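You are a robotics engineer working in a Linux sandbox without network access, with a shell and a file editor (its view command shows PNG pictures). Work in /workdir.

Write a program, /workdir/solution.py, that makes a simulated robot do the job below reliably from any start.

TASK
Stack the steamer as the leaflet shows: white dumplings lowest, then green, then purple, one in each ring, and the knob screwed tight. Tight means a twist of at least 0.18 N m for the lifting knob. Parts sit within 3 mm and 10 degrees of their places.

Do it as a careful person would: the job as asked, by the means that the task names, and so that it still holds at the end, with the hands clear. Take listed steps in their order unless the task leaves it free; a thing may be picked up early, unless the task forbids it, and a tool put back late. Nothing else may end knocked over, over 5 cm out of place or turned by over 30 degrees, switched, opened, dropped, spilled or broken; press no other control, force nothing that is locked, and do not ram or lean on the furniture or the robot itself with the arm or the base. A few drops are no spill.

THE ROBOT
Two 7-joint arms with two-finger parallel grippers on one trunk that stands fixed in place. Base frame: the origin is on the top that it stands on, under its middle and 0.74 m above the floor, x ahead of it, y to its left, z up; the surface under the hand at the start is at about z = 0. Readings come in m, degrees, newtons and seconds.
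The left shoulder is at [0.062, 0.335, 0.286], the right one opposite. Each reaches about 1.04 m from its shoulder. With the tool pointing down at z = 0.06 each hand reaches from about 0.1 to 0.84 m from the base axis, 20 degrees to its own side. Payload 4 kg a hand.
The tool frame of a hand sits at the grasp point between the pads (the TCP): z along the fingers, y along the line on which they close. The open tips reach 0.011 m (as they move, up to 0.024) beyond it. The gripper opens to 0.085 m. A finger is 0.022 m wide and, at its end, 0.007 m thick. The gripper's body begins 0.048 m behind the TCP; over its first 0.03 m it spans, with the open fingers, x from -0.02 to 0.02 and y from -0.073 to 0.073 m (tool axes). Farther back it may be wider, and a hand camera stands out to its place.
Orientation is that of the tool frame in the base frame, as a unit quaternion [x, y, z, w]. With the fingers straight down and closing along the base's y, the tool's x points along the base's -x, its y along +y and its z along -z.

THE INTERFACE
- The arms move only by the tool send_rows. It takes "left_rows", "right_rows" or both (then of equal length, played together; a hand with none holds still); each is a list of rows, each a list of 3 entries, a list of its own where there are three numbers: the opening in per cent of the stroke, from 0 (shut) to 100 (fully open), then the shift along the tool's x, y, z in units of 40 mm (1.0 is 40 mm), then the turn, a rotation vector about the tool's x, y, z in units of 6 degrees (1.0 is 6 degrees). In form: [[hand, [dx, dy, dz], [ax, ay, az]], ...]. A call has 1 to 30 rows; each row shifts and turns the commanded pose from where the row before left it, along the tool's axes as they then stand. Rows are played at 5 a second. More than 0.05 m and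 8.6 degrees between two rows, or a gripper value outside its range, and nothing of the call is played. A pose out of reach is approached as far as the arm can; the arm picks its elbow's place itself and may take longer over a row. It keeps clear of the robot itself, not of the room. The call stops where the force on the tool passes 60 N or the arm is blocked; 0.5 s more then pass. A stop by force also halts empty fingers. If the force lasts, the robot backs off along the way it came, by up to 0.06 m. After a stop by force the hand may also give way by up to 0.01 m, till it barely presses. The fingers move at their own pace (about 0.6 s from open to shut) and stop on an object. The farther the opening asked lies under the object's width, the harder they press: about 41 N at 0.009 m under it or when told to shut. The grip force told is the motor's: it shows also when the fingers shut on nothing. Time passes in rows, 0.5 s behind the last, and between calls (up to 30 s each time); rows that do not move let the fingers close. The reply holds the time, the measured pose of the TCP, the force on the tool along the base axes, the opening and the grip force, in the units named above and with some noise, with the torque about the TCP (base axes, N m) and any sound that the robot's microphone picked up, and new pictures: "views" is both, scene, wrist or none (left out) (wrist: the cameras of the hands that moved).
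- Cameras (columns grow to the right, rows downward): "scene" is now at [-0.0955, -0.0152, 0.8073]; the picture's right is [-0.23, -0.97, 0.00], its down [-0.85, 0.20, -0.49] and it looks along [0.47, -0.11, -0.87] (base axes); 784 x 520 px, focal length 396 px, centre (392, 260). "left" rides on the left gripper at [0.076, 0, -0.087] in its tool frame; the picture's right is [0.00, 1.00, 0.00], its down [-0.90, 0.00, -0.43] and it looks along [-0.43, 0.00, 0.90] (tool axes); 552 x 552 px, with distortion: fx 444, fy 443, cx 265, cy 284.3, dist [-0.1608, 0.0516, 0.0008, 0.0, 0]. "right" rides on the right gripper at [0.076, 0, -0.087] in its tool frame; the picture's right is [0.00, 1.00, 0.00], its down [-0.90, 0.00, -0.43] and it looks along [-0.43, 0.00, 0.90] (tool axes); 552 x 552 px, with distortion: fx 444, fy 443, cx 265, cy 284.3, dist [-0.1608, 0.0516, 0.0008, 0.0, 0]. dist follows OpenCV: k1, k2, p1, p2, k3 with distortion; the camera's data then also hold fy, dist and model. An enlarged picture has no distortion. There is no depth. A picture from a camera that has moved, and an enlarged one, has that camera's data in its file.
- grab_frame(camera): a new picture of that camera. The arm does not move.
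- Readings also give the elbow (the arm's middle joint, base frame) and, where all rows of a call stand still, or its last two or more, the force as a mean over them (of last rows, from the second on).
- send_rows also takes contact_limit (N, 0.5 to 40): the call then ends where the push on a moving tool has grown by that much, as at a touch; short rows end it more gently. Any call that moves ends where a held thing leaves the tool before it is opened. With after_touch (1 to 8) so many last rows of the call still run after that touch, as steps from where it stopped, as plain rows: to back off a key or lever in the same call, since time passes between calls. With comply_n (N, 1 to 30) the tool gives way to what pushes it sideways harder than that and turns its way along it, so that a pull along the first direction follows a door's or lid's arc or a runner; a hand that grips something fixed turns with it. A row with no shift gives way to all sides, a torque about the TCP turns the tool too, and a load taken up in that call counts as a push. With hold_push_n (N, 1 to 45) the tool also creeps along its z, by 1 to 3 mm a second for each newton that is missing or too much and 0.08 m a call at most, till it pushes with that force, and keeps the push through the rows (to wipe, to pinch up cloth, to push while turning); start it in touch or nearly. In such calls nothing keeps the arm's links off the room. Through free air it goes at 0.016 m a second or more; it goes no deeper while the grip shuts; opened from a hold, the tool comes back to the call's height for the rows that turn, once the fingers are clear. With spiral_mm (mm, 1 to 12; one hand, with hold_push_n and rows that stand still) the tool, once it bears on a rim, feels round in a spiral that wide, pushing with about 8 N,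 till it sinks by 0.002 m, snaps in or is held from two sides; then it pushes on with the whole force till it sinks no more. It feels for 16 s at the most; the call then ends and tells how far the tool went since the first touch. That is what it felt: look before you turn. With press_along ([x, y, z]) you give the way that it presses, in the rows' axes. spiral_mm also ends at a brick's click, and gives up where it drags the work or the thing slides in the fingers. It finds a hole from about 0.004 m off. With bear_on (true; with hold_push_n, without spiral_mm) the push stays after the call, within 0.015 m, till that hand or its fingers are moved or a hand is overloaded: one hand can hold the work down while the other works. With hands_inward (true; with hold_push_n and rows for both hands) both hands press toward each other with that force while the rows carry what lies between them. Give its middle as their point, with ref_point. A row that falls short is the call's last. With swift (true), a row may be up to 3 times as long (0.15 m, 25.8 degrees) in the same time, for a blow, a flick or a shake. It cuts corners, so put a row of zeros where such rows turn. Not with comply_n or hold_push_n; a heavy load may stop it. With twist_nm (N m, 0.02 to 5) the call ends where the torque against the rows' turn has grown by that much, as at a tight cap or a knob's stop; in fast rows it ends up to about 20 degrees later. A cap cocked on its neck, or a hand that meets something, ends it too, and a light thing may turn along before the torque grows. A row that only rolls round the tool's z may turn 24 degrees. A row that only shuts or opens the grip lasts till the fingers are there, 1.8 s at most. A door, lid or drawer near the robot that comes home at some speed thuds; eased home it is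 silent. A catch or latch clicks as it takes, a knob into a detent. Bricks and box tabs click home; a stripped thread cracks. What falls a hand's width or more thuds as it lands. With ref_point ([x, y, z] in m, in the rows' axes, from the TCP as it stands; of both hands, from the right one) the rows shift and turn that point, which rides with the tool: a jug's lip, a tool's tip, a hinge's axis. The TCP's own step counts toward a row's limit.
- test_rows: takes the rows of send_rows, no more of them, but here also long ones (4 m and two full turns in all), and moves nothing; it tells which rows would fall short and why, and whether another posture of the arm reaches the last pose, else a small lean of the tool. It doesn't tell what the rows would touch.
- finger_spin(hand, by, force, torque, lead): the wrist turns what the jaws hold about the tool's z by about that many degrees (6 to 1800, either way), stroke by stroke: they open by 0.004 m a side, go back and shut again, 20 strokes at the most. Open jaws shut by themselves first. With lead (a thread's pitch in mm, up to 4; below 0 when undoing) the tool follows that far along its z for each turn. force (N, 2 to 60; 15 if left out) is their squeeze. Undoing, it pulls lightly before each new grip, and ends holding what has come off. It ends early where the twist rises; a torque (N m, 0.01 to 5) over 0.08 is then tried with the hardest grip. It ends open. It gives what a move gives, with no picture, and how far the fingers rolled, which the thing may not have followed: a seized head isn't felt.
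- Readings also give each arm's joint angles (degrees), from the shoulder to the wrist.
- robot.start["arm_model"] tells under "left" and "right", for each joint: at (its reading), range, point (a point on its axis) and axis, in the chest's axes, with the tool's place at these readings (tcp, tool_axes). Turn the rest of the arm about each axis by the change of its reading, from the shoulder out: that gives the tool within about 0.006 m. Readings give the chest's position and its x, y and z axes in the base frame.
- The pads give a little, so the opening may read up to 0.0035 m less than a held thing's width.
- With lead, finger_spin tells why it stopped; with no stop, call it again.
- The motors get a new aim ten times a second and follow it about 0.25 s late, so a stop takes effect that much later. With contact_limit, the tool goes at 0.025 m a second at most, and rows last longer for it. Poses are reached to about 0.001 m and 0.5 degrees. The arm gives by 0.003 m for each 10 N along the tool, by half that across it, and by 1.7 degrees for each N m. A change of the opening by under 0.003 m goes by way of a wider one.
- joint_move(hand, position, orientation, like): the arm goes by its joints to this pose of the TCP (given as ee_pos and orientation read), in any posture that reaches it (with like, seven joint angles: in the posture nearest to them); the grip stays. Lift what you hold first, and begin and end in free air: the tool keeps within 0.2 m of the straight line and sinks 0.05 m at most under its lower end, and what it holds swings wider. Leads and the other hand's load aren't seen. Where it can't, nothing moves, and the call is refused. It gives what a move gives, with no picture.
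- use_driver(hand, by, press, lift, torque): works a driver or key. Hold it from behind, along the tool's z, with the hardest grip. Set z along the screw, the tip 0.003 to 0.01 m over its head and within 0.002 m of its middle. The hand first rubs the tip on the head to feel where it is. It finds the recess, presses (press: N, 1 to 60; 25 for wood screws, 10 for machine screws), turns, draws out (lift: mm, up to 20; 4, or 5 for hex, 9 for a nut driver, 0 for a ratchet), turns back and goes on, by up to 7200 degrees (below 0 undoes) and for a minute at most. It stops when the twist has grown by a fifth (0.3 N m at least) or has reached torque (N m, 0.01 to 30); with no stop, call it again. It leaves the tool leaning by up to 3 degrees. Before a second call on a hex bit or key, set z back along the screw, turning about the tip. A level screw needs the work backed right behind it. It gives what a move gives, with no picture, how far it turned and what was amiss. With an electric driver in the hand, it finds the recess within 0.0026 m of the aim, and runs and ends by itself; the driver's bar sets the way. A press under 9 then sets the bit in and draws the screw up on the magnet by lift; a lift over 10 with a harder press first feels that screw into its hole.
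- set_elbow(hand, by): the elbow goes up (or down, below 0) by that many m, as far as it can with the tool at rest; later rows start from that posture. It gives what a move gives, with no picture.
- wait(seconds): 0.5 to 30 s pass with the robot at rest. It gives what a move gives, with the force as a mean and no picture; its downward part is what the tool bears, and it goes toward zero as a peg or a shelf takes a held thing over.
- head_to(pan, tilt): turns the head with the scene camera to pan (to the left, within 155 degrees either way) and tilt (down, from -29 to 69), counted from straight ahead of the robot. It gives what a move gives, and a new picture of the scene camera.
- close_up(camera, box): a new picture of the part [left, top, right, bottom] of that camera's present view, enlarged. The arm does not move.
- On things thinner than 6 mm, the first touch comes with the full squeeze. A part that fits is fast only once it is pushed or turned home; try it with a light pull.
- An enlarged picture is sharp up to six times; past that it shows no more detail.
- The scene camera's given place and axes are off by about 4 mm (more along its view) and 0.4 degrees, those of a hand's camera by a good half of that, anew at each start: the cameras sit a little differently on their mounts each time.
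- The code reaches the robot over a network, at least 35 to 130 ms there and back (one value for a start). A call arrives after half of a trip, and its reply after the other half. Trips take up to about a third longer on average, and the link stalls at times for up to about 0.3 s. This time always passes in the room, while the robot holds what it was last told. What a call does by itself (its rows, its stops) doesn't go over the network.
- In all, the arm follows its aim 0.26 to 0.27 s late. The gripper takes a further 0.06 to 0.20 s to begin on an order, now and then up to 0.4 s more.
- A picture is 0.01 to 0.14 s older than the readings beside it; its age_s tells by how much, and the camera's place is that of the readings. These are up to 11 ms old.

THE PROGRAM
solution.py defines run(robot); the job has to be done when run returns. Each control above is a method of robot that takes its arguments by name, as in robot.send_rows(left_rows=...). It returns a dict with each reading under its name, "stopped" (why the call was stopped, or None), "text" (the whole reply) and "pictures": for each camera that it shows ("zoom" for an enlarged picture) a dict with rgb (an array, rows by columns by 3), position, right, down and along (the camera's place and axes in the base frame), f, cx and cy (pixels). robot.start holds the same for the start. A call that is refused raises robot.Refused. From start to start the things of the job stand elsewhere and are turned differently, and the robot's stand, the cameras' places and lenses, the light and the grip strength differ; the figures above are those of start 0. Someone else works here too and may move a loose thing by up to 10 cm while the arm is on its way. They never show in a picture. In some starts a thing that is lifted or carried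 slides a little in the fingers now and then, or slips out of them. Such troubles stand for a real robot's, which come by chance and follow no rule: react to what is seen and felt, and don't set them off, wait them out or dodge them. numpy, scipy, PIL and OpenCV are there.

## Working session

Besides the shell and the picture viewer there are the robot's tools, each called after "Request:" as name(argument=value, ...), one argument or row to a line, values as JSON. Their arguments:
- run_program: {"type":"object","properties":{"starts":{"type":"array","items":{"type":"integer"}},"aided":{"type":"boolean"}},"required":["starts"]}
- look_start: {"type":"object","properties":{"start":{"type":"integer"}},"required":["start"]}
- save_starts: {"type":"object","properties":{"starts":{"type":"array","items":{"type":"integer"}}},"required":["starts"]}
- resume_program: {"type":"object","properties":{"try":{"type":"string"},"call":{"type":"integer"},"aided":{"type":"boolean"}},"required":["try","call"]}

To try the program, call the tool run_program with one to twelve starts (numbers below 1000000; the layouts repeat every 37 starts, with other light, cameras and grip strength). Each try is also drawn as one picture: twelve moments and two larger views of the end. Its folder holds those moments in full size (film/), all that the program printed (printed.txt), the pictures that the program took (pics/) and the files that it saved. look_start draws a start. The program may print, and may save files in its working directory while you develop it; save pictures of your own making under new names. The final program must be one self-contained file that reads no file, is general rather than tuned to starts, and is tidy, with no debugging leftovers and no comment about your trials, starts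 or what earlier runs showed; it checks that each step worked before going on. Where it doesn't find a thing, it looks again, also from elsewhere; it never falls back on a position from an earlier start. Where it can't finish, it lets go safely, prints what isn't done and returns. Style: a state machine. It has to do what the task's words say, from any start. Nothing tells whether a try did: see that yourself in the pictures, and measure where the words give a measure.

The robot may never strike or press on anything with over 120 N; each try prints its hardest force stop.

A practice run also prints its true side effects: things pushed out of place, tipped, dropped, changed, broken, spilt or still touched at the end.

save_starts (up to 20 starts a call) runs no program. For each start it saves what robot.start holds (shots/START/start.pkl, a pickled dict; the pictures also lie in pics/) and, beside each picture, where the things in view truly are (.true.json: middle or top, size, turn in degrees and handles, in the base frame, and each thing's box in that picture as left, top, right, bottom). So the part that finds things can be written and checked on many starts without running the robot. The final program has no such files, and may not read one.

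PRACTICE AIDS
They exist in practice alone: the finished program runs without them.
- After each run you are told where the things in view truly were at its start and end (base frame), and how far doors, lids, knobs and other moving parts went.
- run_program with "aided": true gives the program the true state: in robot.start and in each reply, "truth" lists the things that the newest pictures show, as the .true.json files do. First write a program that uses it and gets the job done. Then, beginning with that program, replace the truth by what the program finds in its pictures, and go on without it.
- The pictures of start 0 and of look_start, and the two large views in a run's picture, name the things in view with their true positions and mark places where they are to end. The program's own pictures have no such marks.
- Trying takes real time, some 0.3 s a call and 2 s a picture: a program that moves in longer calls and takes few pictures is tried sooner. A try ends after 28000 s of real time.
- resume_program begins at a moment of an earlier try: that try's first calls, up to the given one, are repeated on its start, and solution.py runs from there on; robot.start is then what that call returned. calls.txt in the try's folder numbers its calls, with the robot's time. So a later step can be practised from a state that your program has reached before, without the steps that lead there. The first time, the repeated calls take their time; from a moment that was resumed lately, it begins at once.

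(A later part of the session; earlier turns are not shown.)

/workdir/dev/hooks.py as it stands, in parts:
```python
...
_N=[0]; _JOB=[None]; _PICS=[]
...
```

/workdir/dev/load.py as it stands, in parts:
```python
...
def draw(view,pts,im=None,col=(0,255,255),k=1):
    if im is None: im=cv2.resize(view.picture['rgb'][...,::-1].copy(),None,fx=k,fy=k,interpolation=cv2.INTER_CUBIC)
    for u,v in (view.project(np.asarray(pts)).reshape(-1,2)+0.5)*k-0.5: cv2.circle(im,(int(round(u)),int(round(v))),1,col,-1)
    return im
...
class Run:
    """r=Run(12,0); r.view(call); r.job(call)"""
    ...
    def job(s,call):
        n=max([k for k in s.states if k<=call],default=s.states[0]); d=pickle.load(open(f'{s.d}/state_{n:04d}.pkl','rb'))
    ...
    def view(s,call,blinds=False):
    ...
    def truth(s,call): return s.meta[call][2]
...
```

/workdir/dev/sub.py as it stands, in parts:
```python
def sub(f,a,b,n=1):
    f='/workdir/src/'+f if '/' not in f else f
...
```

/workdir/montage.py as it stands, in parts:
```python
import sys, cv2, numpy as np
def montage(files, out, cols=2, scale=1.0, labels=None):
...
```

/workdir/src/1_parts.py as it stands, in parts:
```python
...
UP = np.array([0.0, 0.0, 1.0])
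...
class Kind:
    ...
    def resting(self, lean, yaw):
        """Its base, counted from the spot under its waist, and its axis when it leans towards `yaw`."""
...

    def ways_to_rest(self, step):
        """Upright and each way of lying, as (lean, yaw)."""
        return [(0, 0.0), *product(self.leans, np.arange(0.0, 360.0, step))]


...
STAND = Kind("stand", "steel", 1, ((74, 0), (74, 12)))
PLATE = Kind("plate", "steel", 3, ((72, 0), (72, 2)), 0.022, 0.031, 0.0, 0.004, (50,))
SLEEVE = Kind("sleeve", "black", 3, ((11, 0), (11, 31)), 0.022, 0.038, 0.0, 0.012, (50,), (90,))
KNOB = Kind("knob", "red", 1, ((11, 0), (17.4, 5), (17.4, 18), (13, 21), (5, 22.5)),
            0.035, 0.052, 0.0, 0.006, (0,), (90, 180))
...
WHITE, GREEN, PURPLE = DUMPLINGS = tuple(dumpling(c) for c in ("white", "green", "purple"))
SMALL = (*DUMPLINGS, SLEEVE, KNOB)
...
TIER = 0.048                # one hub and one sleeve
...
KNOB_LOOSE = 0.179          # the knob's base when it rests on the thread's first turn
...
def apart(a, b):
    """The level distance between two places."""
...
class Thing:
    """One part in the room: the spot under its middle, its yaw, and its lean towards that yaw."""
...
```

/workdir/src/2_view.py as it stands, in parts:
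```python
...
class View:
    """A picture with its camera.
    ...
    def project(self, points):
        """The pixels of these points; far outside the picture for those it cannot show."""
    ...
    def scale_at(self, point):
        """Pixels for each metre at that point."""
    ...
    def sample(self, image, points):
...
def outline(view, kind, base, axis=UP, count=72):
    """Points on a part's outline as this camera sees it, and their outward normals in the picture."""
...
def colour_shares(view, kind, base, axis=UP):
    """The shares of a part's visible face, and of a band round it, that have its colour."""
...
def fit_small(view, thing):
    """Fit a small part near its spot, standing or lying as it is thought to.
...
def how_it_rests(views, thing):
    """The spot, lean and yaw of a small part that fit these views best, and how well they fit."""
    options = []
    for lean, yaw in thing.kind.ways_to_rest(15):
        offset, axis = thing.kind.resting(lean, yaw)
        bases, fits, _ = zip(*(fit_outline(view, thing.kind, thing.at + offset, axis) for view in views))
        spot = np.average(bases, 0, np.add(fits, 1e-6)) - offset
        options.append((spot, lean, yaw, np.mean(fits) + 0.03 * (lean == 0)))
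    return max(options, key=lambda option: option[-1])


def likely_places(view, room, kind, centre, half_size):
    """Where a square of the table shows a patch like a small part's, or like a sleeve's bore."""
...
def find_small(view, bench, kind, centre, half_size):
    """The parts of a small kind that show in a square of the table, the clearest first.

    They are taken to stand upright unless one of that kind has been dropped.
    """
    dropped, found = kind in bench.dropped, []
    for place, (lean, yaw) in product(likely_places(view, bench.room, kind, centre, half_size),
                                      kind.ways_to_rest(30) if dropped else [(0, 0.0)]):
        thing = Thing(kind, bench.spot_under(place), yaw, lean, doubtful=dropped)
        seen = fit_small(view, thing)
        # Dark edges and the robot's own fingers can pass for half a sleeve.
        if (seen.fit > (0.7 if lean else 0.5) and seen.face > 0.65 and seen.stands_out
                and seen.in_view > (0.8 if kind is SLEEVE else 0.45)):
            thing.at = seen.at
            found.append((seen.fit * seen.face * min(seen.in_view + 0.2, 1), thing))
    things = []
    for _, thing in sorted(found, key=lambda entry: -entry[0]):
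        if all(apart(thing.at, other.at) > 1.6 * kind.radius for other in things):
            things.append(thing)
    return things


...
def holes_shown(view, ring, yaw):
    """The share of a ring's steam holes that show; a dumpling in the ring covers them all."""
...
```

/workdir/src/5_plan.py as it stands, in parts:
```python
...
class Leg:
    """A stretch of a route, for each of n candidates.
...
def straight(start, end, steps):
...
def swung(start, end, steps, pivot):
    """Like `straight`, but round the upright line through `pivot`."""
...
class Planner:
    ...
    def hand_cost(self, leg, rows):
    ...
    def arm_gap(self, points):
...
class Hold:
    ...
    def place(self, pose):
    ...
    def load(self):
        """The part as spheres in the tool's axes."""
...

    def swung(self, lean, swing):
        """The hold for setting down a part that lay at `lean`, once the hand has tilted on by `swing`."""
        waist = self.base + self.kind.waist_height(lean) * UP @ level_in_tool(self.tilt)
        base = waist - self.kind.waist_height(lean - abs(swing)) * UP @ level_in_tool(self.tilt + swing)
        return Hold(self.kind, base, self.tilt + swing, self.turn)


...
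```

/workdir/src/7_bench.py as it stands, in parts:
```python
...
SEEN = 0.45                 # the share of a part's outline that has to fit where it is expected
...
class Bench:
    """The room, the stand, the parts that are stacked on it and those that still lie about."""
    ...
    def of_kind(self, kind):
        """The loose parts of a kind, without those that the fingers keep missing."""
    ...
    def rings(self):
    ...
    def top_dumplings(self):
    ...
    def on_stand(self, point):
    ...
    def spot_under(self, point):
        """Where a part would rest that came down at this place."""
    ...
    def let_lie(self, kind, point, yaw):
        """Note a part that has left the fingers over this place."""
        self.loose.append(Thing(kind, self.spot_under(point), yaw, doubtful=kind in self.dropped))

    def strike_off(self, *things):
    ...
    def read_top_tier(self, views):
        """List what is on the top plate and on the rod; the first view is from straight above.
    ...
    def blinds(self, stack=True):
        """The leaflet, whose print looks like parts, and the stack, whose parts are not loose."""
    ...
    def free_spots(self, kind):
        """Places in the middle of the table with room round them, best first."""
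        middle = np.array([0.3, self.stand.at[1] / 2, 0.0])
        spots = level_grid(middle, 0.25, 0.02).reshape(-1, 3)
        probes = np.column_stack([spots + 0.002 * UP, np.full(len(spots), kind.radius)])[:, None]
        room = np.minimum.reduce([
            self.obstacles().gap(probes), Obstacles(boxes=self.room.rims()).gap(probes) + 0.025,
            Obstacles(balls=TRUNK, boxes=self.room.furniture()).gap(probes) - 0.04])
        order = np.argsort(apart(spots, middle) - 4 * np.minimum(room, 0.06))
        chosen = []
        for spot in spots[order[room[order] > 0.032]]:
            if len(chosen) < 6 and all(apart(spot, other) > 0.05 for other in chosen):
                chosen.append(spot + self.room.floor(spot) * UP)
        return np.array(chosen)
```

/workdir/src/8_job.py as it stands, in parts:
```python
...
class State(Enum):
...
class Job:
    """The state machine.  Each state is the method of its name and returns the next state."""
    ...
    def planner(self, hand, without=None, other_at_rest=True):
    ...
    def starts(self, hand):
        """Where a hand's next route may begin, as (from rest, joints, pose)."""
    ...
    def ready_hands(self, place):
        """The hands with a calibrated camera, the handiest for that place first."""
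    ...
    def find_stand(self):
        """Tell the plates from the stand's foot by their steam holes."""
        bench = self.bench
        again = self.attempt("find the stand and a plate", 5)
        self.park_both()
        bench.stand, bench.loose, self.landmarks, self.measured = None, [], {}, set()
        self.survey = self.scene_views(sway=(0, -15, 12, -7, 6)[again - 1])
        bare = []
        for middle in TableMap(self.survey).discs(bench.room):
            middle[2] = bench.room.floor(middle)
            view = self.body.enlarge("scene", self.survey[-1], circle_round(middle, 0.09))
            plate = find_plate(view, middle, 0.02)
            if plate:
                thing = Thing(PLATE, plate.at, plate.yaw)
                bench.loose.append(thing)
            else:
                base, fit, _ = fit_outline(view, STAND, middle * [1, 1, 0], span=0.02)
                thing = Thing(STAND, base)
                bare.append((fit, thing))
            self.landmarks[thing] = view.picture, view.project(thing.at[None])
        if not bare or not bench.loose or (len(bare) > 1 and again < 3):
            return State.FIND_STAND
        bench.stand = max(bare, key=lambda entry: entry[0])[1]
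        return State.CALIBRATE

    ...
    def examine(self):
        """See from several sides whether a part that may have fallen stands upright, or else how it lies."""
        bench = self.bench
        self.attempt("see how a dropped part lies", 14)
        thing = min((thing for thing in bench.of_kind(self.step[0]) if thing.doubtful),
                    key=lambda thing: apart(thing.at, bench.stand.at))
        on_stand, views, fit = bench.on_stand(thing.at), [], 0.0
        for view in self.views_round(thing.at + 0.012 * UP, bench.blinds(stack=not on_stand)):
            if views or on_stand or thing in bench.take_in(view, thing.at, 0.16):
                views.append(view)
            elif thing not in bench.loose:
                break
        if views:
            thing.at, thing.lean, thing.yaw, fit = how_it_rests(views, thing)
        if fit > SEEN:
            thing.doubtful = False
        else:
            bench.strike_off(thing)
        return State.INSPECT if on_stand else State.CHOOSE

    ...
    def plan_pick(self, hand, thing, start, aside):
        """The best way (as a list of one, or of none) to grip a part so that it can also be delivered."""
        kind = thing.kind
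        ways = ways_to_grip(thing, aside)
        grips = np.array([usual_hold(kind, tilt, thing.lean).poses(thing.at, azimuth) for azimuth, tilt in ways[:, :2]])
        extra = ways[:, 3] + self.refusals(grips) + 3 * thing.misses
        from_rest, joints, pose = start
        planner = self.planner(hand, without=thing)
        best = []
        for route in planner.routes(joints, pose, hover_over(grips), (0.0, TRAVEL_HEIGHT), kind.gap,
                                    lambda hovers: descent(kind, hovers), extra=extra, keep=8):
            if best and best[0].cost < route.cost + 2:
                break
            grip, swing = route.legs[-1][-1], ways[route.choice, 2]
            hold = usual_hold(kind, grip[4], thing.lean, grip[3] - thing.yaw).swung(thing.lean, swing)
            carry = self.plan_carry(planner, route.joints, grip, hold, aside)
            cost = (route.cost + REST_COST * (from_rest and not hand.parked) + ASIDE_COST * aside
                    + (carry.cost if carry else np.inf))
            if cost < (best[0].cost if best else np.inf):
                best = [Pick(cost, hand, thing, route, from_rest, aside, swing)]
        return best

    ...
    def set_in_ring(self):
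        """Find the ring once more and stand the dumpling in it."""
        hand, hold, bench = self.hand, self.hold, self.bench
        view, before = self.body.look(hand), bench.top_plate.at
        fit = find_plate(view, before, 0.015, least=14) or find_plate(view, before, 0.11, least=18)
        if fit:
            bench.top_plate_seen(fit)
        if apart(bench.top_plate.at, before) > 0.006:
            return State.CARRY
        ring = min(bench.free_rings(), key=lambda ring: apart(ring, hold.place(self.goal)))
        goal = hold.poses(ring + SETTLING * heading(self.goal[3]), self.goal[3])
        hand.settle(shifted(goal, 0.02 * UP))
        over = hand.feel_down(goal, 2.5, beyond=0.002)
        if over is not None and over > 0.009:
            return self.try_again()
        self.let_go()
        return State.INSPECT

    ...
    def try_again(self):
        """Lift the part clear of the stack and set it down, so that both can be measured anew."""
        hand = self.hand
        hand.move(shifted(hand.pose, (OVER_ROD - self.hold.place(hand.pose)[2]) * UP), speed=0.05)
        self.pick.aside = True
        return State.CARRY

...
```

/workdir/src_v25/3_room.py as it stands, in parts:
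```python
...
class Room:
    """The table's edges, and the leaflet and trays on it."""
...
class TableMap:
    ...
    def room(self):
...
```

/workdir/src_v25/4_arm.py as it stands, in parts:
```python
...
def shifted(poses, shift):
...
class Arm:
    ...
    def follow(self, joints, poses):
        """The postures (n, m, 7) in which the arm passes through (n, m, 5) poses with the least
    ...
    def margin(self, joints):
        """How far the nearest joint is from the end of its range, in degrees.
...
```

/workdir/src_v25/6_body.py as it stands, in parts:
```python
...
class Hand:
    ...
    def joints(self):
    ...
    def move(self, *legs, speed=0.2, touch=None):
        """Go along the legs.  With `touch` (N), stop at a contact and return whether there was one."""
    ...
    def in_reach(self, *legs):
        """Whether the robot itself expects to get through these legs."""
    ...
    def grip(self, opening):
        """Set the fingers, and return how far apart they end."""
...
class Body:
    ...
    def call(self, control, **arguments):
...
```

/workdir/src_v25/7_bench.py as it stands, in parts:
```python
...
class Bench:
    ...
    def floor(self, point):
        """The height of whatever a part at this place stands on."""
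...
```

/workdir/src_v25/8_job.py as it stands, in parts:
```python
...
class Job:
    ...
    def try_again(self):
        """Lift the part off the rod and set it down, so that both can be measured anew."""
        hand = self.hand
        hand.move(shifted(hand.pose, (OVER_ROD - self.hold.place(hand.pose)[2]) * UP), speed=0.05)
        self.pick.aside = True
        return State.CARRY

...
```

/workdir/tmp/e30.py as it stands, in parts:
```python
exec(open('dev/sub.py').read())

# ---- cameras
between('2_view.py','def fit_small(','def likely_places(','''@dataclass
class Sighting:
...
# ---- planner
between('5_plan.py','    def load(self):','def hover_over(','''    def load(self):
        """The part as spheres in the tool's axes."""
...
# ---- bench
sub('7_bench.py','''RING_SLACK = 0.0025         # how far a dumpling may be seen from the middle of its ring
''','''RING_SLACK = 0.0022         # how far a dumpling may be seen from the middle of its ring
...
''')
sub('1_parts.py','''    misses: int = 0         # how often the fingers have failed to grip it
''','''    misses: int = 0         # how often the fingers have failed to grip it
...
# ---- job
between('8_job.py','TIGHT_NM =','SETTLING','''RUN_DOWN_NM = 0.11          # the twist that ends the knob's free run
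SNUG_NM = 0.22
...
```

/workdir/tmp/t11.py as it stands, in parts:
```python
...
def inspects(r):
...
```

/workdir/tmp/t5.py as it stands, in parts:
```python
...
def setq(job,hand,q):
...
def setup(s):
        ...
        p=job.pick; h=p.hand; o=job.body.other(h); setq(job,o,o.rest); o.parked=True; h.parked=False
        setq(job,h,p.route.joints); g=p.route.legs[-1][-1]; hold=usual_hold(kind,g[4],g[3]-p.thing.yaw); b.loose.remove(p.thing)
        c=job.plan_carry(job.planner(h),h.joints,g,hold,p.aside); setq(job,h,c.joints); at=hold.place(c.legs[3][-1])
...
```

```bash
cd /workdir && cat > tmp/e31.py <<'EOF'
exec(open('dev/sub.py').read())
sub('5_plan.py','def swung(self, lean, swing):','def righted(self, lean, swing):')
sub('8_job.py','.swung(thing.lean','.righted(thing.lean',0)
sub('7_bench.py','''        """Note a part that has left the fingers over this place."""
        self.loose.append(Thing(kind, self.spot_under(point), yaw, doubtful=kind in self.dropped))
''','''        """Note a part that has left the fingers over this place, unless it may have gone down the rod."""
        if kind in DUMPLINGS or not self.on_stand(point):
            self.loose.append(Thing(kind, self.spot_under(point), yaw, doubtful=kind in self.dropped))
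''')
sub('8_job.py','''        if over is not None and over > 0.009:
            return self.try_again()
''','''        if over is not None and over > 0.009:
            self.pick.aside = True
            return State.CARRY
''')
sub('8_job.py','"""Lift the part clear of the stack and set it down, so that both can be measured anew."""','"""Lift the part off the rod and set it down, so that both can be measured anew."""')
sub('8_job.py','''            middle[2] = bench.room.floor(middle)
''','''            middle = bench.spot_under(middle)
''')
sub('7_bench.py','spot + self.room.floor(spot) * UP','self.spot_under(spot)')
EOF
python tmp/e31.py && cat > tmp/t27.py <<'EOF'
exec(open('dev/load.py').read())
D=pickle.load(open('tmp/inspects.pkl','rb'))
H={True:[],False:[]}; K=[]
for d in D:
    v=View(d['pic'],d['mount'],d['tint'],d['robot']); at,yaw=d['plate']
    b=Bench(Room(1,1,-1,None,[])); b.stand=Thing(STAND,d['stand']); b.stacked=[Thing(PLATE,at-TIER*k*UP,yaw) for k in range(d['tiers'])][::-1]
    un=b.read_top_tier([v])
    T=[t for t in d['truth'] if 'dumpling' in t['name'] and abs(t['centre'][2]-at[2]-0.018)<0.01 and apart(np.array(t['centre']),at)<0.072]
    hs=[holes_shown(v,r,yaw) for r in b.rings()]
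    got=b.top_dumplings()+b.loose
    for h,r in zip(hs,b.rings()): H[any(apart(r,t.at)<0.015 for t in got)].append(h)
    kn=colour_shares(v,KNOB,b.stand.at+KNOB_LOOSE*UP)[0]; K.append(kn)
    if un or b.loose or (len(d['truth'])<16 and len(T)!=len(got)) or len(got)<len(T) or 0.05<kn<0.85: print(d['id'],'unclear',len(un),'loose',[round(1000*apart(t.at,b.rings()).min(),1) for t in b.loose],len(got),len(T),np.round(hs,2),round(kn,2))
for k in H: print(k,len(H[k]),np.percentile(H[k],[0,1,5,50,95,99,100]))
print(np.sort(K)[-40:])
EOF
python tmp/t27.py
```

```text
(21, 13, 153) unclear 0 loose [np.float64(2.2)] 3 3 [0. 0. 1. 0.] 0.0
(21, 13, 180) unclear 0 loose [np.float64(2.2), np.float64(2.2)] 4 4 [0. 0. 0. 0.] 0.0
(21, 13, 209) unclear 0 loose [np.float64(2.2)] 4 4 [0. 0. 0. 0.] 0.0
(21, 2, 149) unclear 1 loose [] 2 2 [0. 1. 1. 0.] 0.0
(25, 18, 627) unclear 0 loose [np.float64(7.3), np.float64(2.2)] 4 3 [0.   0.   0.31 0.  ] 0.92
(25, 18, 645) unclear 0 loose [np.float64(2.2)] 3 3 [0.06 0.   1.   0.  ] 0.91
(25, 2, 108) unclear 1 loose [] 1 1 [0. 1. 1. 1.] 0.0
(25, 2, 132) unclear 1 loose [] 1 1 [0. 1. 1. 1.] 0.0
(25, 2, 157) unclear 1 loose [] 2 2 [0. 1. 1. 0.] 0.0
(25, 2, 183) unclear 1 loose [np.float64(4.9)] 2 2 [0. 1. 1. 0.] 0.0
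(25, 2, 257) unclear 1 loose [np.float64(5.1)] 3 3 [0. 0. 1. 0.] 0.0
True 843 [0.     0.     0.     0.     0.125  0.1875 0.3125]
False 589 [1. 1. 1. 1. 1. 1. 1.]
[0.     0.     0.     0.     0.     0.     0.     0.     0.     0.     0.     0.     0.     0.     0.     0.     0.9014 0.9091 0.9146 0.9157 0.9158 0.9215 0.9332 0.9396 0.9457 0.9467 0.9608 0.9668
 0.9693 0.9744 0.9745 0.9771 0.9772 0.9795 0.9815 0.9822 0.9857 0.9935 0.9986 1.    ]
```

```bash
cd /workdir && cat > tmp/t28.py <<'EOF'
exec(open('dev/load.py').read())
DS=pickle.load(open('tmp/drops.pkl','rb'))
K={'spacer sleeve':SLEEVE,**{k.name:k for k in DUMPLINGS}}
jobs={s:Run(28,s).job(10**6) for s in (12,9,4)}
for a in DS:
    T=a['T']; kind=K[T['name']]; c=np.array(T['centre'])
    if T['tilt']==0: continue
    b=jobs[a['id'][0]].bench; b.dropped={kind}
    v=View(a['pic'],a['mount'],a['tint'],a['robot'],b.blinds())
    t=time.process_time(); F=find_small(v,b,kind,c,0.16)
    print(a['id'],kind.name[:6],T['tilt'],'clear',v.sample(v.clear,c[None]),[(round(1000*apart(f.at,c),1),f.lean,int(f.yaw)) for f in F],'cpu %.1f'%(time.process_time()-t))
for s in (12,9,4):
    r=Run(28,s); j=jobs[s]; b=j.bench; b.dropped=set(SMALL)
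    for k in r.calls[-4:][1::2]:
        v=r.view(k,True); t=time.process_time()
        for kind in SMALL:
            F=find_small(v,b,kind,np.array([0.35,0,0]),0.85)
            print(s,k,kind.name,[(f.at[:2].round(3).tolist(),f.lean) for f in F])
        print('  cpu',time.process_time()-t,[(t['name'][:6],t['centre'][:2],t['tilt']) for t in r.truth(k) if t['tilt']])
EOF
python tmp/t28.py
```

```text
(12, 49) sleeve 90 clear [0.] [] cpu 1.6
(12, 53) sleeve 90 clear [1.] [] cpu 1.8
(12, 117) green  143 clear [1.] [(np.float64(5.0), 143, 90), (np.float64(67.8), 0, 0)] cpu 0.2
(12, 121) green  143 clear [1.] [(np.float64(66.7), 0, 0), (np.float64(6.1), 122, 60)] cpu 0.3
(12, 155) green  143 clear [1.] [(np.float64(3.6), 143, 60), (np.float64(69.4), 143, 90)] cpu 0.2
(12, 159) green  143 clear [1.] [(np.float64(6.2), 122, 60), (np.float64(71.0), 122, 0)] cpu 0.2
(12, 218) green  143 clear [1.] [(np.float64(1.8), 143, 150)] cpu 0.1
(12, 222) green  143 clear [1.] [(np.float64(1.9), 143, 150)] cpu 0.1
(9, 167) white  122 clear [1.] [(np.float64(3.4), 122, 90)] cpu 0.3
(9, 171) white  122 clear [1.] [(np.float64(3.9), 122, 60), (np.float64(161.1), 0, 0)] cpu 0.3
(9, 189) green  143 clear [1.] [(np.float64(2.9), 143, 30), (np.float64(166.2), 0, 0)] cpu 0.2
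(9, 193) green  143 clear [1.] [(np.float64(2.8), 143, 30)] cpu 0.2
(4, 52) sleeve 90 clear [1.] [] cpu 1.7
(4, 56) sleeve 90 clear [1.] [] cpu 1.5
(4, 122) green  143 clear [1.] [(np.float64(4.7), 143, 150)] cpu 0.1
(4, 126) green  143 clear [1.] [(np.float64(4.2), 143, 180)] cpu 0.1
(4, 161) white  143 clear [1.] [(np.float64(5.9), 143, 330)] cpu 0.4
(4, 165) white  143 clear [1.] [(np.float64(6.9), 122, 120)] cpu 0.6
(4, 257) white  38 clear [1.] [(np.float64(4.2), 143, 0)] cpu 0.5
(4, 261) white  38 clear [1.] [(np.float64(2.2), 0, 0)] cpu 0.4
12 227 white dumpling [([0.537, -0.395], 0), ([0.588, -0.289], 0), ([0.407, -0.143], 143), ([0.176, -0.145], 143)]
12 227 green dumpling [([0.189, 0.003], 143), ([0.519, -0.022], 143), ([0.529, -0.086], 143), ([0.215, -0.395], 122)]
12 227 purple dumpling [([0.201, -0.229], 143), ([0.42, -0.314], 122), ([0.48, -0.299], 122), ([0.322, -0.141], 143)]
12 227 sleeve [([0.172, 0.16], 0), ([0.143, -0.054], 0)]
12 227 knob [([0.237, 0.193], 0)]
  cpu 3.9807891810000005 [('spacer', [0.569, 0.026], 90), ('green ', [0.187, 0.003], 143), ('green ', [0.529, -0.084], 143), ('green ', [0.521, -0.02], 143)]
12 229 white dumpling [([0.408, -0.144], 122), ([0.177, -0.146], 143)]
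12 229 green dumpling [([0.189, 0.002], 143), ([0.52, -0.022], 143), ([0.53, -0.087], 143)]
12 229 purple dumpling [([0.202, -0.23], 143), ([0.323, -0.142], 143)]
12 229 sleeve [([0.143, -0.055], 0), ([0.171, 0.159], 0)]
12 229 knob [([0.237, 0.192], 180)]
  cpu 5.025892726000002 [('spacer', [0.569, 0.026], 90), ('green ', [0.187, 0.003], 143), ('green ', [0.529, -0.084], 143), ('green ', [0.521, -0.02], 143)]
9 267 white dumpling [([0.409, -0.177], 0), ([0.501, -0.295], 0), ([0.56, -0.229], 0), ([0.518, 0.151], 122), ([0.468, 0.286], 143)]
9 267 green dumpling [([0.61, -0.152], 0), ([0.403, -0.091], 143), ([0.256, -0.17], 143), ([0.199, -0.02], 143)]
9 267 purple dumpling [([0.384, -0.308], 0), ([0.347, -0.254], 0), ([0.494, 0.105], 0), ([0.204, 0.071], 122)]
9 267 sleeve [([0.223, 0.176], 0)]
9 267 knob [([0.157, 0.303], 180)]
  cpu 4.332805063000002 [('white ', [0.517, 0.154], 122), ('green ', [0.406, -0.089], 143)]
9 269 white dumpling [([0.408, -0.176], 0), ([0.518, 0.152], 122)]
9 269 green dumpling [([0.609, -0.151], 0), ([0.255, -0.169], 143), ([0.402, -0.09], 143), ([0.199, -0.019], 143)]
9 269 purple dumpling [([0.493, 0.106], 0), ([0.207, 0.073], 0)]
9 269 sleeve [([0.222, 0.177], 0), ([0.246, 0.334], 0)]
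9 269 knob [([0.158, 0.304], 180)]
  cpu 5.419355308 [('white ', [0.517, 0.154], 122), ('green ', [0.406, -0.089], 143)]
4 288 white dumpling [([0.417, -0.307], 0), ([0.323, -0.247], 122), ([0.161, -0.09], 143), ([0.43, -0.02], 143)]
4 288 green dumpling [([0.236, -0.272], 0), ([0.185, 0.125], 0), ([0.213, 0.208], 0), ([0.513, -0.105], 122)]
4 288 purple dumpling [([0.136, -0.163], 0), ([0.433, -0.131], 143), ([0.411, -0.173], 122), ([0.225, -0.146], 143)]
4 288 sleeve [([0.128, 0.206], 0), ([0.095, 0.162], 0), ([0.486, 0.05], 90)]
4 288 knob [([0.236, 0.284], 90)]
  cpu 4.643440228999999 [('white ', [0.156, -0.09], 38), ('white ', [0.426, -0.019], 143), ('green ', [0.51, -0.103], 143), ('spacer', [0.487, 0.052], 90)]
4 290 white dumpling [([0.16, -0.088], 143), ([0.43, -0.018], 143)]
4 290 green dumpling [([0.213, 0.211], 0), ([0.185, 0.127], 0), ([0.513, -0.103], 122)]
4 290 purple dumpling [([0.133, -0.159], 122), ([0.433, -0.128], 143), ([0.224, -0.144], 143), ([0.411, -0.17], 143)]
4 290 sleeve [([0.095, 0.164], 0), ([0.127, 0.209], 0), ([0.486, 0.052], 90)]
4 290 knob [([0.239, 0.289], 0)]
  cpu 5.333576193000006 [('white ', [0.156, -0.09], 38), ('white ', [0.426, -0.019], 143), ('green ', [0.51, -0.103], 143), ('spacer', [0.487, 0.052], 90)]
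```

```bash
cd /workdir && cat > tmp/t29.py <<'EOF'
exec(open('dev/load.py').read())
DS=pickle.load(open('tmp/drops.pkl','rb'))
jobs={s:Run(28,s).job(10**6) for s in (12,9,4)}
ims=[]
V=[(a['id'],View(a['pic'],a['mount'],a['tint'],a['robot'],jobs[a['id'][0]].bench.blinds()),np.array(a['T']['centre'])) for a in DS if 'sleeve' in a['T']['name'] and a['T']['tilt']]
V+=[((12,227),Run(28,12).view(227,True),np.array([0.569,0.026,0.011])),((4,288),Run(28,4).view(288,True),np.array([0.487,0.052,0.011]))]
r=Run(25,14)
for id,v,c in V:
    b=jobs[id[0]].bench
    P=likely_places(v,b.room,SLEEVE,c,0.16); print(id,c,[round(1000*float(apart(p,c)),1) for p in P])
    S=[(yaw,fit_small(v,Thing(SLEEVE,b.spot_under(c),yaw,90))) for yaw in range(0,360,15)]
    S.sort(key=lambda e:-e[1].fit)
    for yaw,s in S[:5]:
        off,ax=SLEEVE.resting(90,yaw); print('   ',yaw,s,colour_shares(v,SLEEVE,s.at+off,ax))
    yaw,s=S[0]; off,ax=SLEEVE.resting(90,yaw); im=draw(v,outline(v,SLEEVE,s.at+off,ax)[0],k=2)
    p=v.project(c)*2; h=int(0.06*v.scale_at(c)*2)
    ims.append(cv2.resize(cv2.getRectSubPix(im,(2*h,2*h),(float(p[0]),float(p[1]))),(400,400)))
montage(ims,'tmp/m1.png',3,1.0,[str(v[0]) for v in V])
EOF
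python tmp/t29.py
```

```text
(12, 49) [0.569 0.026 0.01 ] [4.5, 188.7, 158.2, 209.3, 162.8, 174.5, 184.9, 196.8, 177.0, 14.1, 178.9, 172.5, 17.9, 18.9, 198.2, 145.2, 174.6, 135.5, 150.4, 158.3, 92.2, 153.8, 200.8, 185.3, 164.4, 112.4, 163.0, 84.4, 100.9, 185.4, 128.1, 151.6, 208.1, 72.5, 189.7]
    90 Sighting(at=array([0.5679, 0.026 , 0.    ]), fit=np.float32(0.96295166), in_view=np.float32(0.5), face=np.float32(1.0), stands_out=np.True_) [np.float32(1.0), np.float32(0.0)]
    270 Sighting(at=array([0.5679, 0.026 , 0.    ]), fit=np.float32(0.96295166), in_view=np.float32(0.5), face=np.float32(1.0), stands_out=np.True_) [np.float32(1.0), np.float32(0.0)]
    0 Sighting(at=array([0.5742, 0.0311, 0.    ]), fit=np.float32(0.7235187), in_view=np.float32(0.3888889), face=np.float32(1.0), stands_out=np.False_) [np.float32(1.0), np.float32(0.22727694)]
    180 Sighting(at=array([0.5742, 0.0311, 0.    ]), fit=np.float32(0.7235187), in_view=np.float32(0.3888889), face=np.float32(1.0), stands_out=np.False_) [np.float32(1.0), np.float32(0.22727694)]
    105 Sighting(at=array([0.5666, 0.027 , 0.    ]), fit=np.float32(0.7114092), in_view=np.float32(0.5230577), face=np.float32(0.96865803), stands_out=np.True_) [np.float32(0.96865803), np.float32(0.010268919)]
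(12, 53) [0.569 0.026 0.01 ] [86.5, 11.7, 41.2, 4.5, 82.5, 143.2, 24.1, 204.9, 195.3, 155.0, 153.1, 171.3, 164.0, 40.5, 15.6, 33.0, 105.6, 210.0, 109.3, 196.5, 61.6, 48.4, 135.2, 120.2, 154.8, 170.2, 187.0, 150.6, 127.8, 56.9, 172.6, 164.4, 165.4, 153.4, 105.0, 78.4, 128.3, 133.1, 24.7, 153.2]
    90 Sighting(at=array([0.5688, 0.0267, 0.    ]), fit=np.float32(0.85336024), in_view=np.float32(0.5486111), face=np.float32(1.0), stands_out=np.True_) [np.float32(1.0), np.float32(0.1678158)]
    270 Sighting(at=array([0.5688, 0.0267, 0.    ]), fit=np.float32(0.85336024), in_view=np.float32(0.5486111), face=np.float32(1.0), stands_out=np.True_) [np.float32(1.0), np.float32(0.12853475)]
    105 Sighting(at=array([0.566, 0.027, 0.   ]), fit=np.float32(0.71655196), in_view=np.float32(0.59852433), face=np.float32(0.981128), stands_out=np.True_) [np.float32(0.981128), np.float32(0.009051882)]
    285 Sighting(at=array([0.566, 0.027, 0.   ]), fit=np.float32(0.71655196), in_view=np.float32(0.59852433), face=np.float32(0.981128), stands_out=np.True_) [np.float32(0.981128), np.float32(0.0054580914)]
    165 Sighting(at=array([0.573 , 0.0339, 0.    ]), fit=np.float32(0.6680287), in_view=np.float32(0.4722222), face=np.float32(1.0), stands_out=np.False_) [np.float32(1.0), np.float32(0.23912872)]
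(4, 52) [0.487 0.052 0.01 ] [2.0, 81.7, 65.3, 38.6, 97.4, 39.6, 98.7, 138.9, 53.4, 14.4, 154.9, 58.1, 123.7, 80.9, 114.9, 8.9, 14.4, 25.5, 145.4, 94.3, 74.4, 33.0, 61.2, 103.9, 70.7, 87.7, 84.0, 62.5, 103.5, 126.1, 107.9, 109.6, 125.6, 40.2, 78.2, 90.4, 188.1, 88.8, 79.2, 143.2]
    105 Sighting(at=array([0.4872, 0.052 , 0.    ]), fit=np.float32(0.98207366), in_view=np.float32(1.0), face=np.float32(1.0), stands_out=np.True_) [np.float32(1.0), np.float32(0.00022838521)]
    285 Sighting(at=array([0.4872, 0.052 , 0.    ]), fit=np.float32(0.98207366), in_view=np.float32(1.0), face=np.float32(1.0), stands_out=np.True_) [np.float32(1.0), np.float32(0.00020125054)]
    120 Sighting(at=array([0.4866, 0.052 , 0.    ]), fit=np.float32(0.5840013), in_view=np.float32(1.0), face=np.float32(0.965294), stands_out=np.False_) [np.float32(0.965294), np.float32(0.0181249)]
    300 Sighting(at=array([0.4866, 0.052 , 0.    ]), fit=np.float32(0.5840013), in_view=np.float32(1.0), face=np.float32(0.965294), stands_out=np.False_) [np.float32(0.965294), np.float32(0.018133052)]
    90 Sighting(at=array([0.4884, 0.0525, 0.    ]), fit=np.float32(0.5430201), in_view=np.float32(1.0), face=np.float32(0.959575), stands_out=np.False_) [np.float32(0.959575), np.float32(0.028020557)]
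(4, 56) [0.487 0.052 0.01 ] [2.8, 101.2, 84.3, 18.4, 64.5, 71.4, 14.6, 42.4, 52.5, 115.4, 86.8, 110.7, 84.4, 48.4, 79.6, 95.1, 21.5, 30.5, 58.4, 168.6, 61.4, 142.7, 143.6, 84.0, 75.1, 84.0, 14.6, 100.3, 156.1]
    105 Sighting(at=array([0.4861, 0.0508, 0.    ]), fit=np.float32(0.7092338), in_view=np.float32(1.0), face=np.float32(1.0), stands_out=np.False_) [np.float32(1.0), np.float32(0.16468617)]
    285 Sighting(at=array([0.4861, 0.0508, 0.    ]), fit=np.float32(0.7092338), in_view=np.float32(1.0), face=np.float32(1.0), stands_out=np.False_) [np.float32(1.0), np.float32(0.18970867)]
    90 Sighting(at=array([0.4845, 0.0496, 0.    ]), fit=np.float32(0.5690936), in_view=np.float32(1.0), face=np.float32(0.99990463), stands_out=np.False_) [np.float32(0.99990463), np.float32(0.19539274)]
    270 Sighting(at=array([0.4845, 0.0496, 0.    ]), fit=np.float32(0.5690936), in_view=np.float32(1.0), face=np.float32(0.99990463), stands_out=np.False_) [np.float32(0.99990463), np.float32(0.20683476)]
    120 Sighting(at=array([0.486 , 0.0502, 0.    ]), fit=np.float32(0.5572163), in_view=np.float32(1.0), face=np.float32(0.99998194), stands_out=np.False_) [np.float32(0.99998194), np.float32(0.17657246)]
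(12, 227) [0.569 0.026 0.011] [10.0, 168.9, 204.6, 172.8, 196.5, 184.6, 88.1, 131.5, 164.2, 203.7, 213.6, 31.0, 33.5, 103.7, 141.0, 167.3, 190.5, 178.6, 199.5, 168.2, 188.1, 93.9, 163.4, 126.5, 178.4]
    90 Sighting(at=array([0.5663, 0.0264, 0.    ]), fit=np.float32(0.9943738), in_view=np.float32(0.5796441), face=np.float32(1.0), stands_out=np.True_) [np.float32(1.0), np.float32(0.00090164645)]
    270 Sighting(at=array([0.5663, 0.0264, 0.    ]), fit=np.float32(0.9943738), in_view=np.float32(0.5796441), face=np.float32(1.0), stands_out=np.True_) [np.float32(1.0), np.float32(0.0009021305)]
    75 Sighting(at=array([0.5656, 0.0264, 0.    ]), fit=np.float32(0.97532177), in_view=np.float32(0.58289933), face=np.float32(0.99890393), stands_out=np.True_) [np.float32(0.99890393), np.float32(0.00083340635)]
    255 Sighting(at=array([0.5656, 0.0264, 0.    ]), fit=np.float32(0.97532177), in_view=np.float32(0.58289933), face=np.float32(0.99890393), stands_out=np.True_) [np.float32(0.99890393), np.float32(0.0008221531)]
    105 Sighting(at=array([0.5656, 0.0267, 0.    ]), fit=np.float32(0.93658924), in_view=np.float32(0.58341473), face=np.float32(0.99011946), stands_out=np.True_) [np.float32(0.99011946), np.float32(0.014122098)]
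(4, 288) [0.487 0.052 0.011] [2.8, 48.4, 71.8, 61.6, 87.9, 76.2, 100.0, 155.8, 126.6, 107.2, 125.0, 55.3, 17.1, 118.4, 141.2, 44.0, 28.3, 74.7, 27.2, 91.8, 56.4, 115.0, 132.6, 54.4, 143.2, 70.7, 87.3, 121.8, 121.7, 11.7, 13.4, 153.9, 160.8, 160.2, 103.1, 102.1, 85.1, 144.1, 118.8, 105.7, 78.4, 72.8]
    105 Sighting(at=array([0.4863, 0.0501, 0.    ]), fit=np.float32(0.99423534), in_view=np.float32(1.0), face=np.float32(0.9990873), stands_out=np.True_) [np.float32(0.9990873), np.float32(0.005624693)]
    285 Sighting(at=array([0.4863, 0.0501, 0.    ]), fit=np.float32(0.99423534), in_view=np.float32(1.0), face=np.float32(0.9990873), stands_out=np.True_) [np.float32(0.9990873), np.float32(0.0058460003)]
    120 Sighting(at=array([0.4862, 0.05  , 0.    ]), fit=np.float32(0.9262958), in_view=np.float32(1.0), face=np.float32(0.9664794), stands_out=np.True_) [np.float32(0.9664794), np.float32(0.00812337)]
    300 Sighting(at=array([0.4862, 0.05  , 0.    ]), fit=np.float32(0.9262958), in_view=np.float32(1.0), face=np.float32(0.9664794), stands_out=np.True_) [np.float32(0.9664794), np.float32(0.008037963)]
    90 Sighting(at=array([0.4861, 0.0499, 0.    ]), fit=np.float32(0.91987157), in_view=np.float32(1.0), face=np.float32(0.97038895), stands_out=np.True_) [np.float32(0.97038895), np.float32(0.0003186246)]
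```

View /workdir/tmp/m1.png

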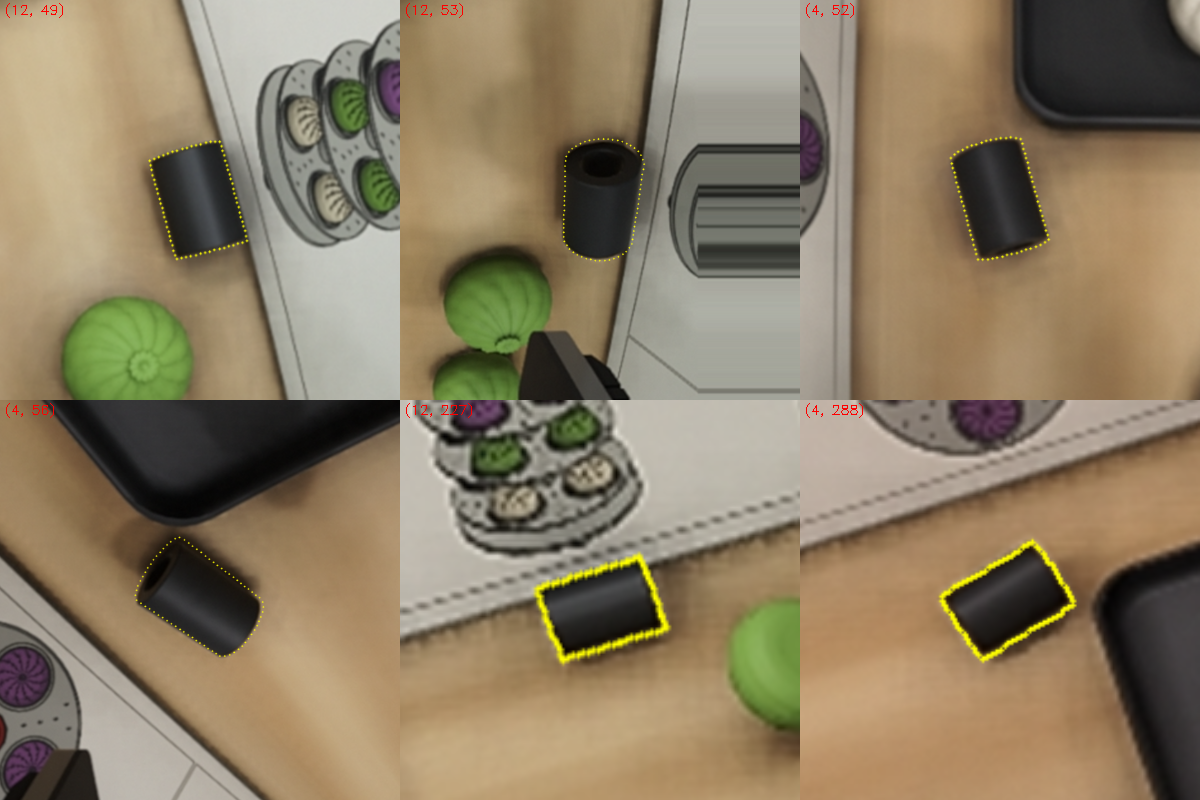

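```bash
cd /workdir && cat > tmp/e32.py <<'EOF'
exec(open('dev/sub.py').read())
sub('1_parts.py','''    def ways_to_rest(self, step):
        """Upright and each way of lying, as (lean, yaw)."""
        return [(0, 0.0), *product(self.leans, np.arange(0.0, 360.0, step))]
''','''    def ways_to_rest(self, yaws):
        """Upright, and each way of lying at so many yaws, as (lean, yaw)."""
        both_ends_alike = np.isclose(self.waist, self.height / 2)
        return [(0, 0.0), *product(self.leans, np.linspace(0, 180 if both_ends_alike else 360, yaws, endpoint=False))]
''')
sub('2_view.py','ways_to_rest(30)','ways_to_rest(12)')
sub('2_view.py','ways_to_rest(15)','ways_to_rest(24)')
sub('8_job.py','''        if fit > SEEN:
            thing.doubtful = False''','''        if fit > (0.6 if thing.kind is SLEEVE else SEEN):
            thing.doubtful = False''')
EOF
python tmp/e32.py; python tmp/t28.py 2>&1 | grep -i sleeve
cat > tmp/x_topple.py <<'EOF'
_carry=Job.carry
_TODO={'white dumpling':[(95,0.07)],'green dumpling':[(85,0.05),(80,0.07)],'sleeve':[(-85,0.03),(-80,0.04)],'knob':[(70,0.03)],'purple dumpling':[(90,0.07)]}
def _tcarry(self):
    hand,kind=self.hand,self.hold.kind
    todo=_TODO.get(kind.name)
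    if todo and not self.pick.aside and not getattr(self.pick.thing,'again',0) and not any(t.doubtful for t in self.bench.loose):
        turn,z=todo[0]; pl=self.planner(hand)
        for zz in (z,z+0.03):
            up=shifted(hand.pose,zz*UP); t=up.copy(); t[4]=min(t[4]+turn,78); way=np.vstack([straight(hand.pose,up,2),straight(up,t,6)])[None]
            post,pts,ok=hand.arm.follow(hand.joints[None],way)
            if ok[0] and hand.arm.margin(post).min()>8 and pl.arm_gap(pts)[0]>0.02 and np.isfinite(pl.hand_cost(Leg(way[:,2:],kind.gap,True),[0])[0]) and hand.in_reach(up,t):
                todo.pop(0); hand.move(up,t); hand.grip(kind.gap+0.01); self.body.call('wait',seconds=1)
                print('TOPPLE',_N[0],kind.name,t)
                back=hand.pose; hand.move(shifted(back,0.03*UP),shifted(up,0.03*UP)); self.hold.base=self.hold.base+0; hand.grip(0.0)
                raise Slipped
    return _carry(self)
Job.carry=_tcarry
EOF
python build.py dev tmp/x_topple.py; for s in 3 9 13; do python tmp/t5.py $s 2>&1 | cut -c1-400; done
```

```text
(12, 49) sleeve 90 clear [0.] [] cpu 2.3
(12, 53) sleeve 90 clear [1.] [] cpu 2.5
(4, 52) sleeve 90 clear [1.] [(np.float64(0.2), 90, 105)] cpu 2.4
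(4, 56) sleeve 90 clear [1.] [] cpu 2.0
12 227 sleeve [([0.172, 0.16], 0), ([0.143, -0.054], 0)]
12 229 sleeve [([0.143, -0.055], 0), ([0.171, 0.159], 0)]
9 267 sleeve [([0.223, 0.176], 0)]
9 269 sleeve [([0.222, 0.177], 0), ([0.246, 0.334], 0)]
4 288 sleeve [([0.128, 0.206], 0), ([0.486, 0.05], 90), ([0.095, 0.162], 0)]
4 290 sleeve [([0.486, 0.052], 90), ([0.095, 0.164], 0), ([0.127, 0.209], 0)]
2632 lines
Traceback (most recent call last):
  File "/workdir/tmp/t5.py", line 43, in <module>
    c=job.plan_carry(job.planner(h),h.joints,g,hold,p.aside); setq(job,h,c.joints); at=hold.place(c.legs[3][-1])
                                                                         ^^^^^^^^
AttributeError: 'NoneType' object has no attribute 'joints'
Traceback (most recent call last):
  File "/workdir/tmp/t5.py", line 43, in <module>
    c=job.plan_carry(job.planner(h),h.joints,g,hold,p.aside); setq(job,h,c.joints); at=hold.place(c.legs[3][-1])
                                                                         ^^^^^^^^
AttributeError: 'NoneType' object has no attribute 'joints'
Traceback (most recent call last):
  File "/workdir/tmp/t5.py", line 43, in <module>
    c=job.plan_carry(job.planner(h),h.joints,g,hold,p.aside); setq(job,h,c.joints); at=hold.place(c.legs[3][-1])
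                                                                         ^^^^^^^^
AttributeError: 'NoneType' object has no attribute 'joints'
```

```bash
cd /workdir && sed -i 's/usual_hold(kind,g\[4\],g\[3\]-p.thing.yaw)/usual_hold(kind,g[4],0,g[3]-p.thing.yaw)/' tmp/t5.py && cat > tmp/t30.py <<'EOF'
exec(open('tmp/t5.py').read().split("if __name__")[0])
rng=np.random.default_rng(0)
for s in map(int,sys.argv[1:]):
    job=setup(s); b=job.bench; out=[]
    for h in job.body.hands: setq(job,h,h.rest); h.parked=True
    for kind,lean in ((SLEEVE,90),(WHITE,143),(KNOB,90),(PURPLE,122)):
        for thing in b.of_kind(kind)[:2]:
            thing.lean,thing.yaw=lean,rng.uniform(0,360); t=time.time()
            P=[p for h in job.ready_hands(thing.at) for st in job.starts(h) for p in job.plan_pick(h,thing,st,True)]
            p=min(P,key=lambda p:p.cost,default=None)
            out.append(kind.name[:2]+':'+('NONE' if p is None else '%s%d/%.0f'%(p.hand.name[0],p.swing,p.cost))+'(%.0fs)'%(time.time()-t)); thing.lean=0
    print(s,*out,flush=True)
EOF
(python tmp/t5.py 3 9 13 2>&1 | cut -c1-500) & python tmp/t30.py 0 1 2 3 4 5 6 7 8 9 10 11 12 13; wait
```

```text
0 sl:l90/13(2s) sl:NONE(0s) wh:l0/37(2s) wh:r100/13(1s) kn:l90/14(2s) pu:r0/38(1s) pu:l0/37(1s)
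1 sl:l0/41(1s) sl:l90/13(1s) wh:r100/14(1s) wh:r100/22(1s) kn:l90/12(2s) pu:r0/37(1s) pu:r100/13(0s)
2 sl:r0/39(0s) sl:r90/17(2s) wh:NONE(0s) wh:l0/38(0s) kn:l0/37(2s) pu:r0/37(2s) pu:l-100/13(1s)
3 sl:r90/23(1s) sl:r0/37(1s) wh:l0/48(1s) wh:r0/43(1s) kn:r0/37(2s) pu:NONE(0s) pu:r100/13(1s)
4 sl:r0/37(1s) sl:l-90/17(1s) wh:r0/37(2s) wh:l0/37(1s) kn:l90/14(1s) pu:l0/37(1s) pu:l100/14(1s)
5 sl:NONE(0s) sl:r90/17(1s) wh:NONE(0s) wh:NONE(0s) kn:l0/37(2s) pu:r0/37(1s) pu:r100/33(2s)
6 sl:r90/15(0s) sl:r0/37(1s) wh:r0/37(1s) wh:r-100/13(1s) pu:l100/21(2s) pu:l0/43(2s)
3 parkl:2 parkr:2 plR^2(0s)i0 whR3(0s)i0 whR2(2s)i0 whR3(2s)i0 whR*18(7s) whL^2(1s)i0 slL2(1s)i0 plR^2(0s)i0 grR1(2s)i0 grR1(2s)i0 grR7(2s)i1 slR2(0s)i0 plL^2(0s)i1 puR^1(0s)i0 puR2(0s)i0 puR2(0s)i0 slR2(0s)i0 knR2(0s)i0 total 22s
9 parkl:3 parkr:NONE plL^2(0s)i0 whL1(0s)i0 whR^1(0s)i0 whR2(0s)i1 whR3(1s)i0 slR2(1s)i0 plL^3(0s)i0 grL1(0s)i0 grL1(0s)i0 grL3(0s)i0 grR^2(0s)i0 slR6(1s)i0 plR4(0s)i0 puR2(0s)i0 puR2(0s)i0 puR2(0s)i0 puR3(1s)i0 slR^9(0s)i1 knL*^15(2s) knR^2(3s)i0 total 15s
13 parkl:3 parkr:3 plR^3(0s)i0 whL^4(1s)i0 whL4(1s)i0 whL4(0s)i0 whR^2(2s)i0 slL^8(1s)i0 plR^4(1s)i0 grR2(2s)i0 grR1(2s)i0 grL^6(2s)i0 grL3(1s)i0 slR^13(1s)i0 plL^5(0s)i1 puL1(0s)i0 puL1(0s)i0 puR^2(1s)i0 puL^9(1s)i0 slL7(1s)i0 knR*^13(5s) knR2(0s)i0 total 26s
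7 sl:l90/12(2s) sl:l90/13(1s) wh:r100/14(2s) wh:r100/13(2s) kn:l90/21(1s) pu:l0/37(2s) pu:l0/37(2s)
8 sl:l0/37(3s) sl:NONE(0s) wh:l0/37(1s) wh:l0/37(1s) kn:l90/20(2s) pu:l100/15(1s) pu:r0/37(2s)
9 sl:NONE(0s) sl:NONE(0s) wh:r-100/12(2s) wh:r0/37(3s) kn:NONE(0s) pu:l0/37(1s) pu:l-100/17(1s)
10 sl:l90/13(1s) sl:r90/14(1s) wh:l100/18(0s) wh:l100/19(1s) kn:l90/19(0s) pu:l100/16(1s) pu:r0/37(1s)
11 sl:l0/45(1s) sl:l0/37(0s) wh:r0/37(1s) wh:r100/22(0s) kn:NONE(0s) pu:r-100/17(1s) pu:r0/41(0s)
12 sl:r90/17(2s) sl:l0/37(1s) wh:l0/37(1s) wh:r100/24(1s) kn:r-90/15(1s) pu:r0/37(1s) pu:l0/37(1s)
13 sl:NONE(0s) sl:NONE(0s) wh:l100/20(1s) wh:r100/15(1s) kn:r90/17(1s) pu:NONE(0s) pu:l-100/13(1s)
```

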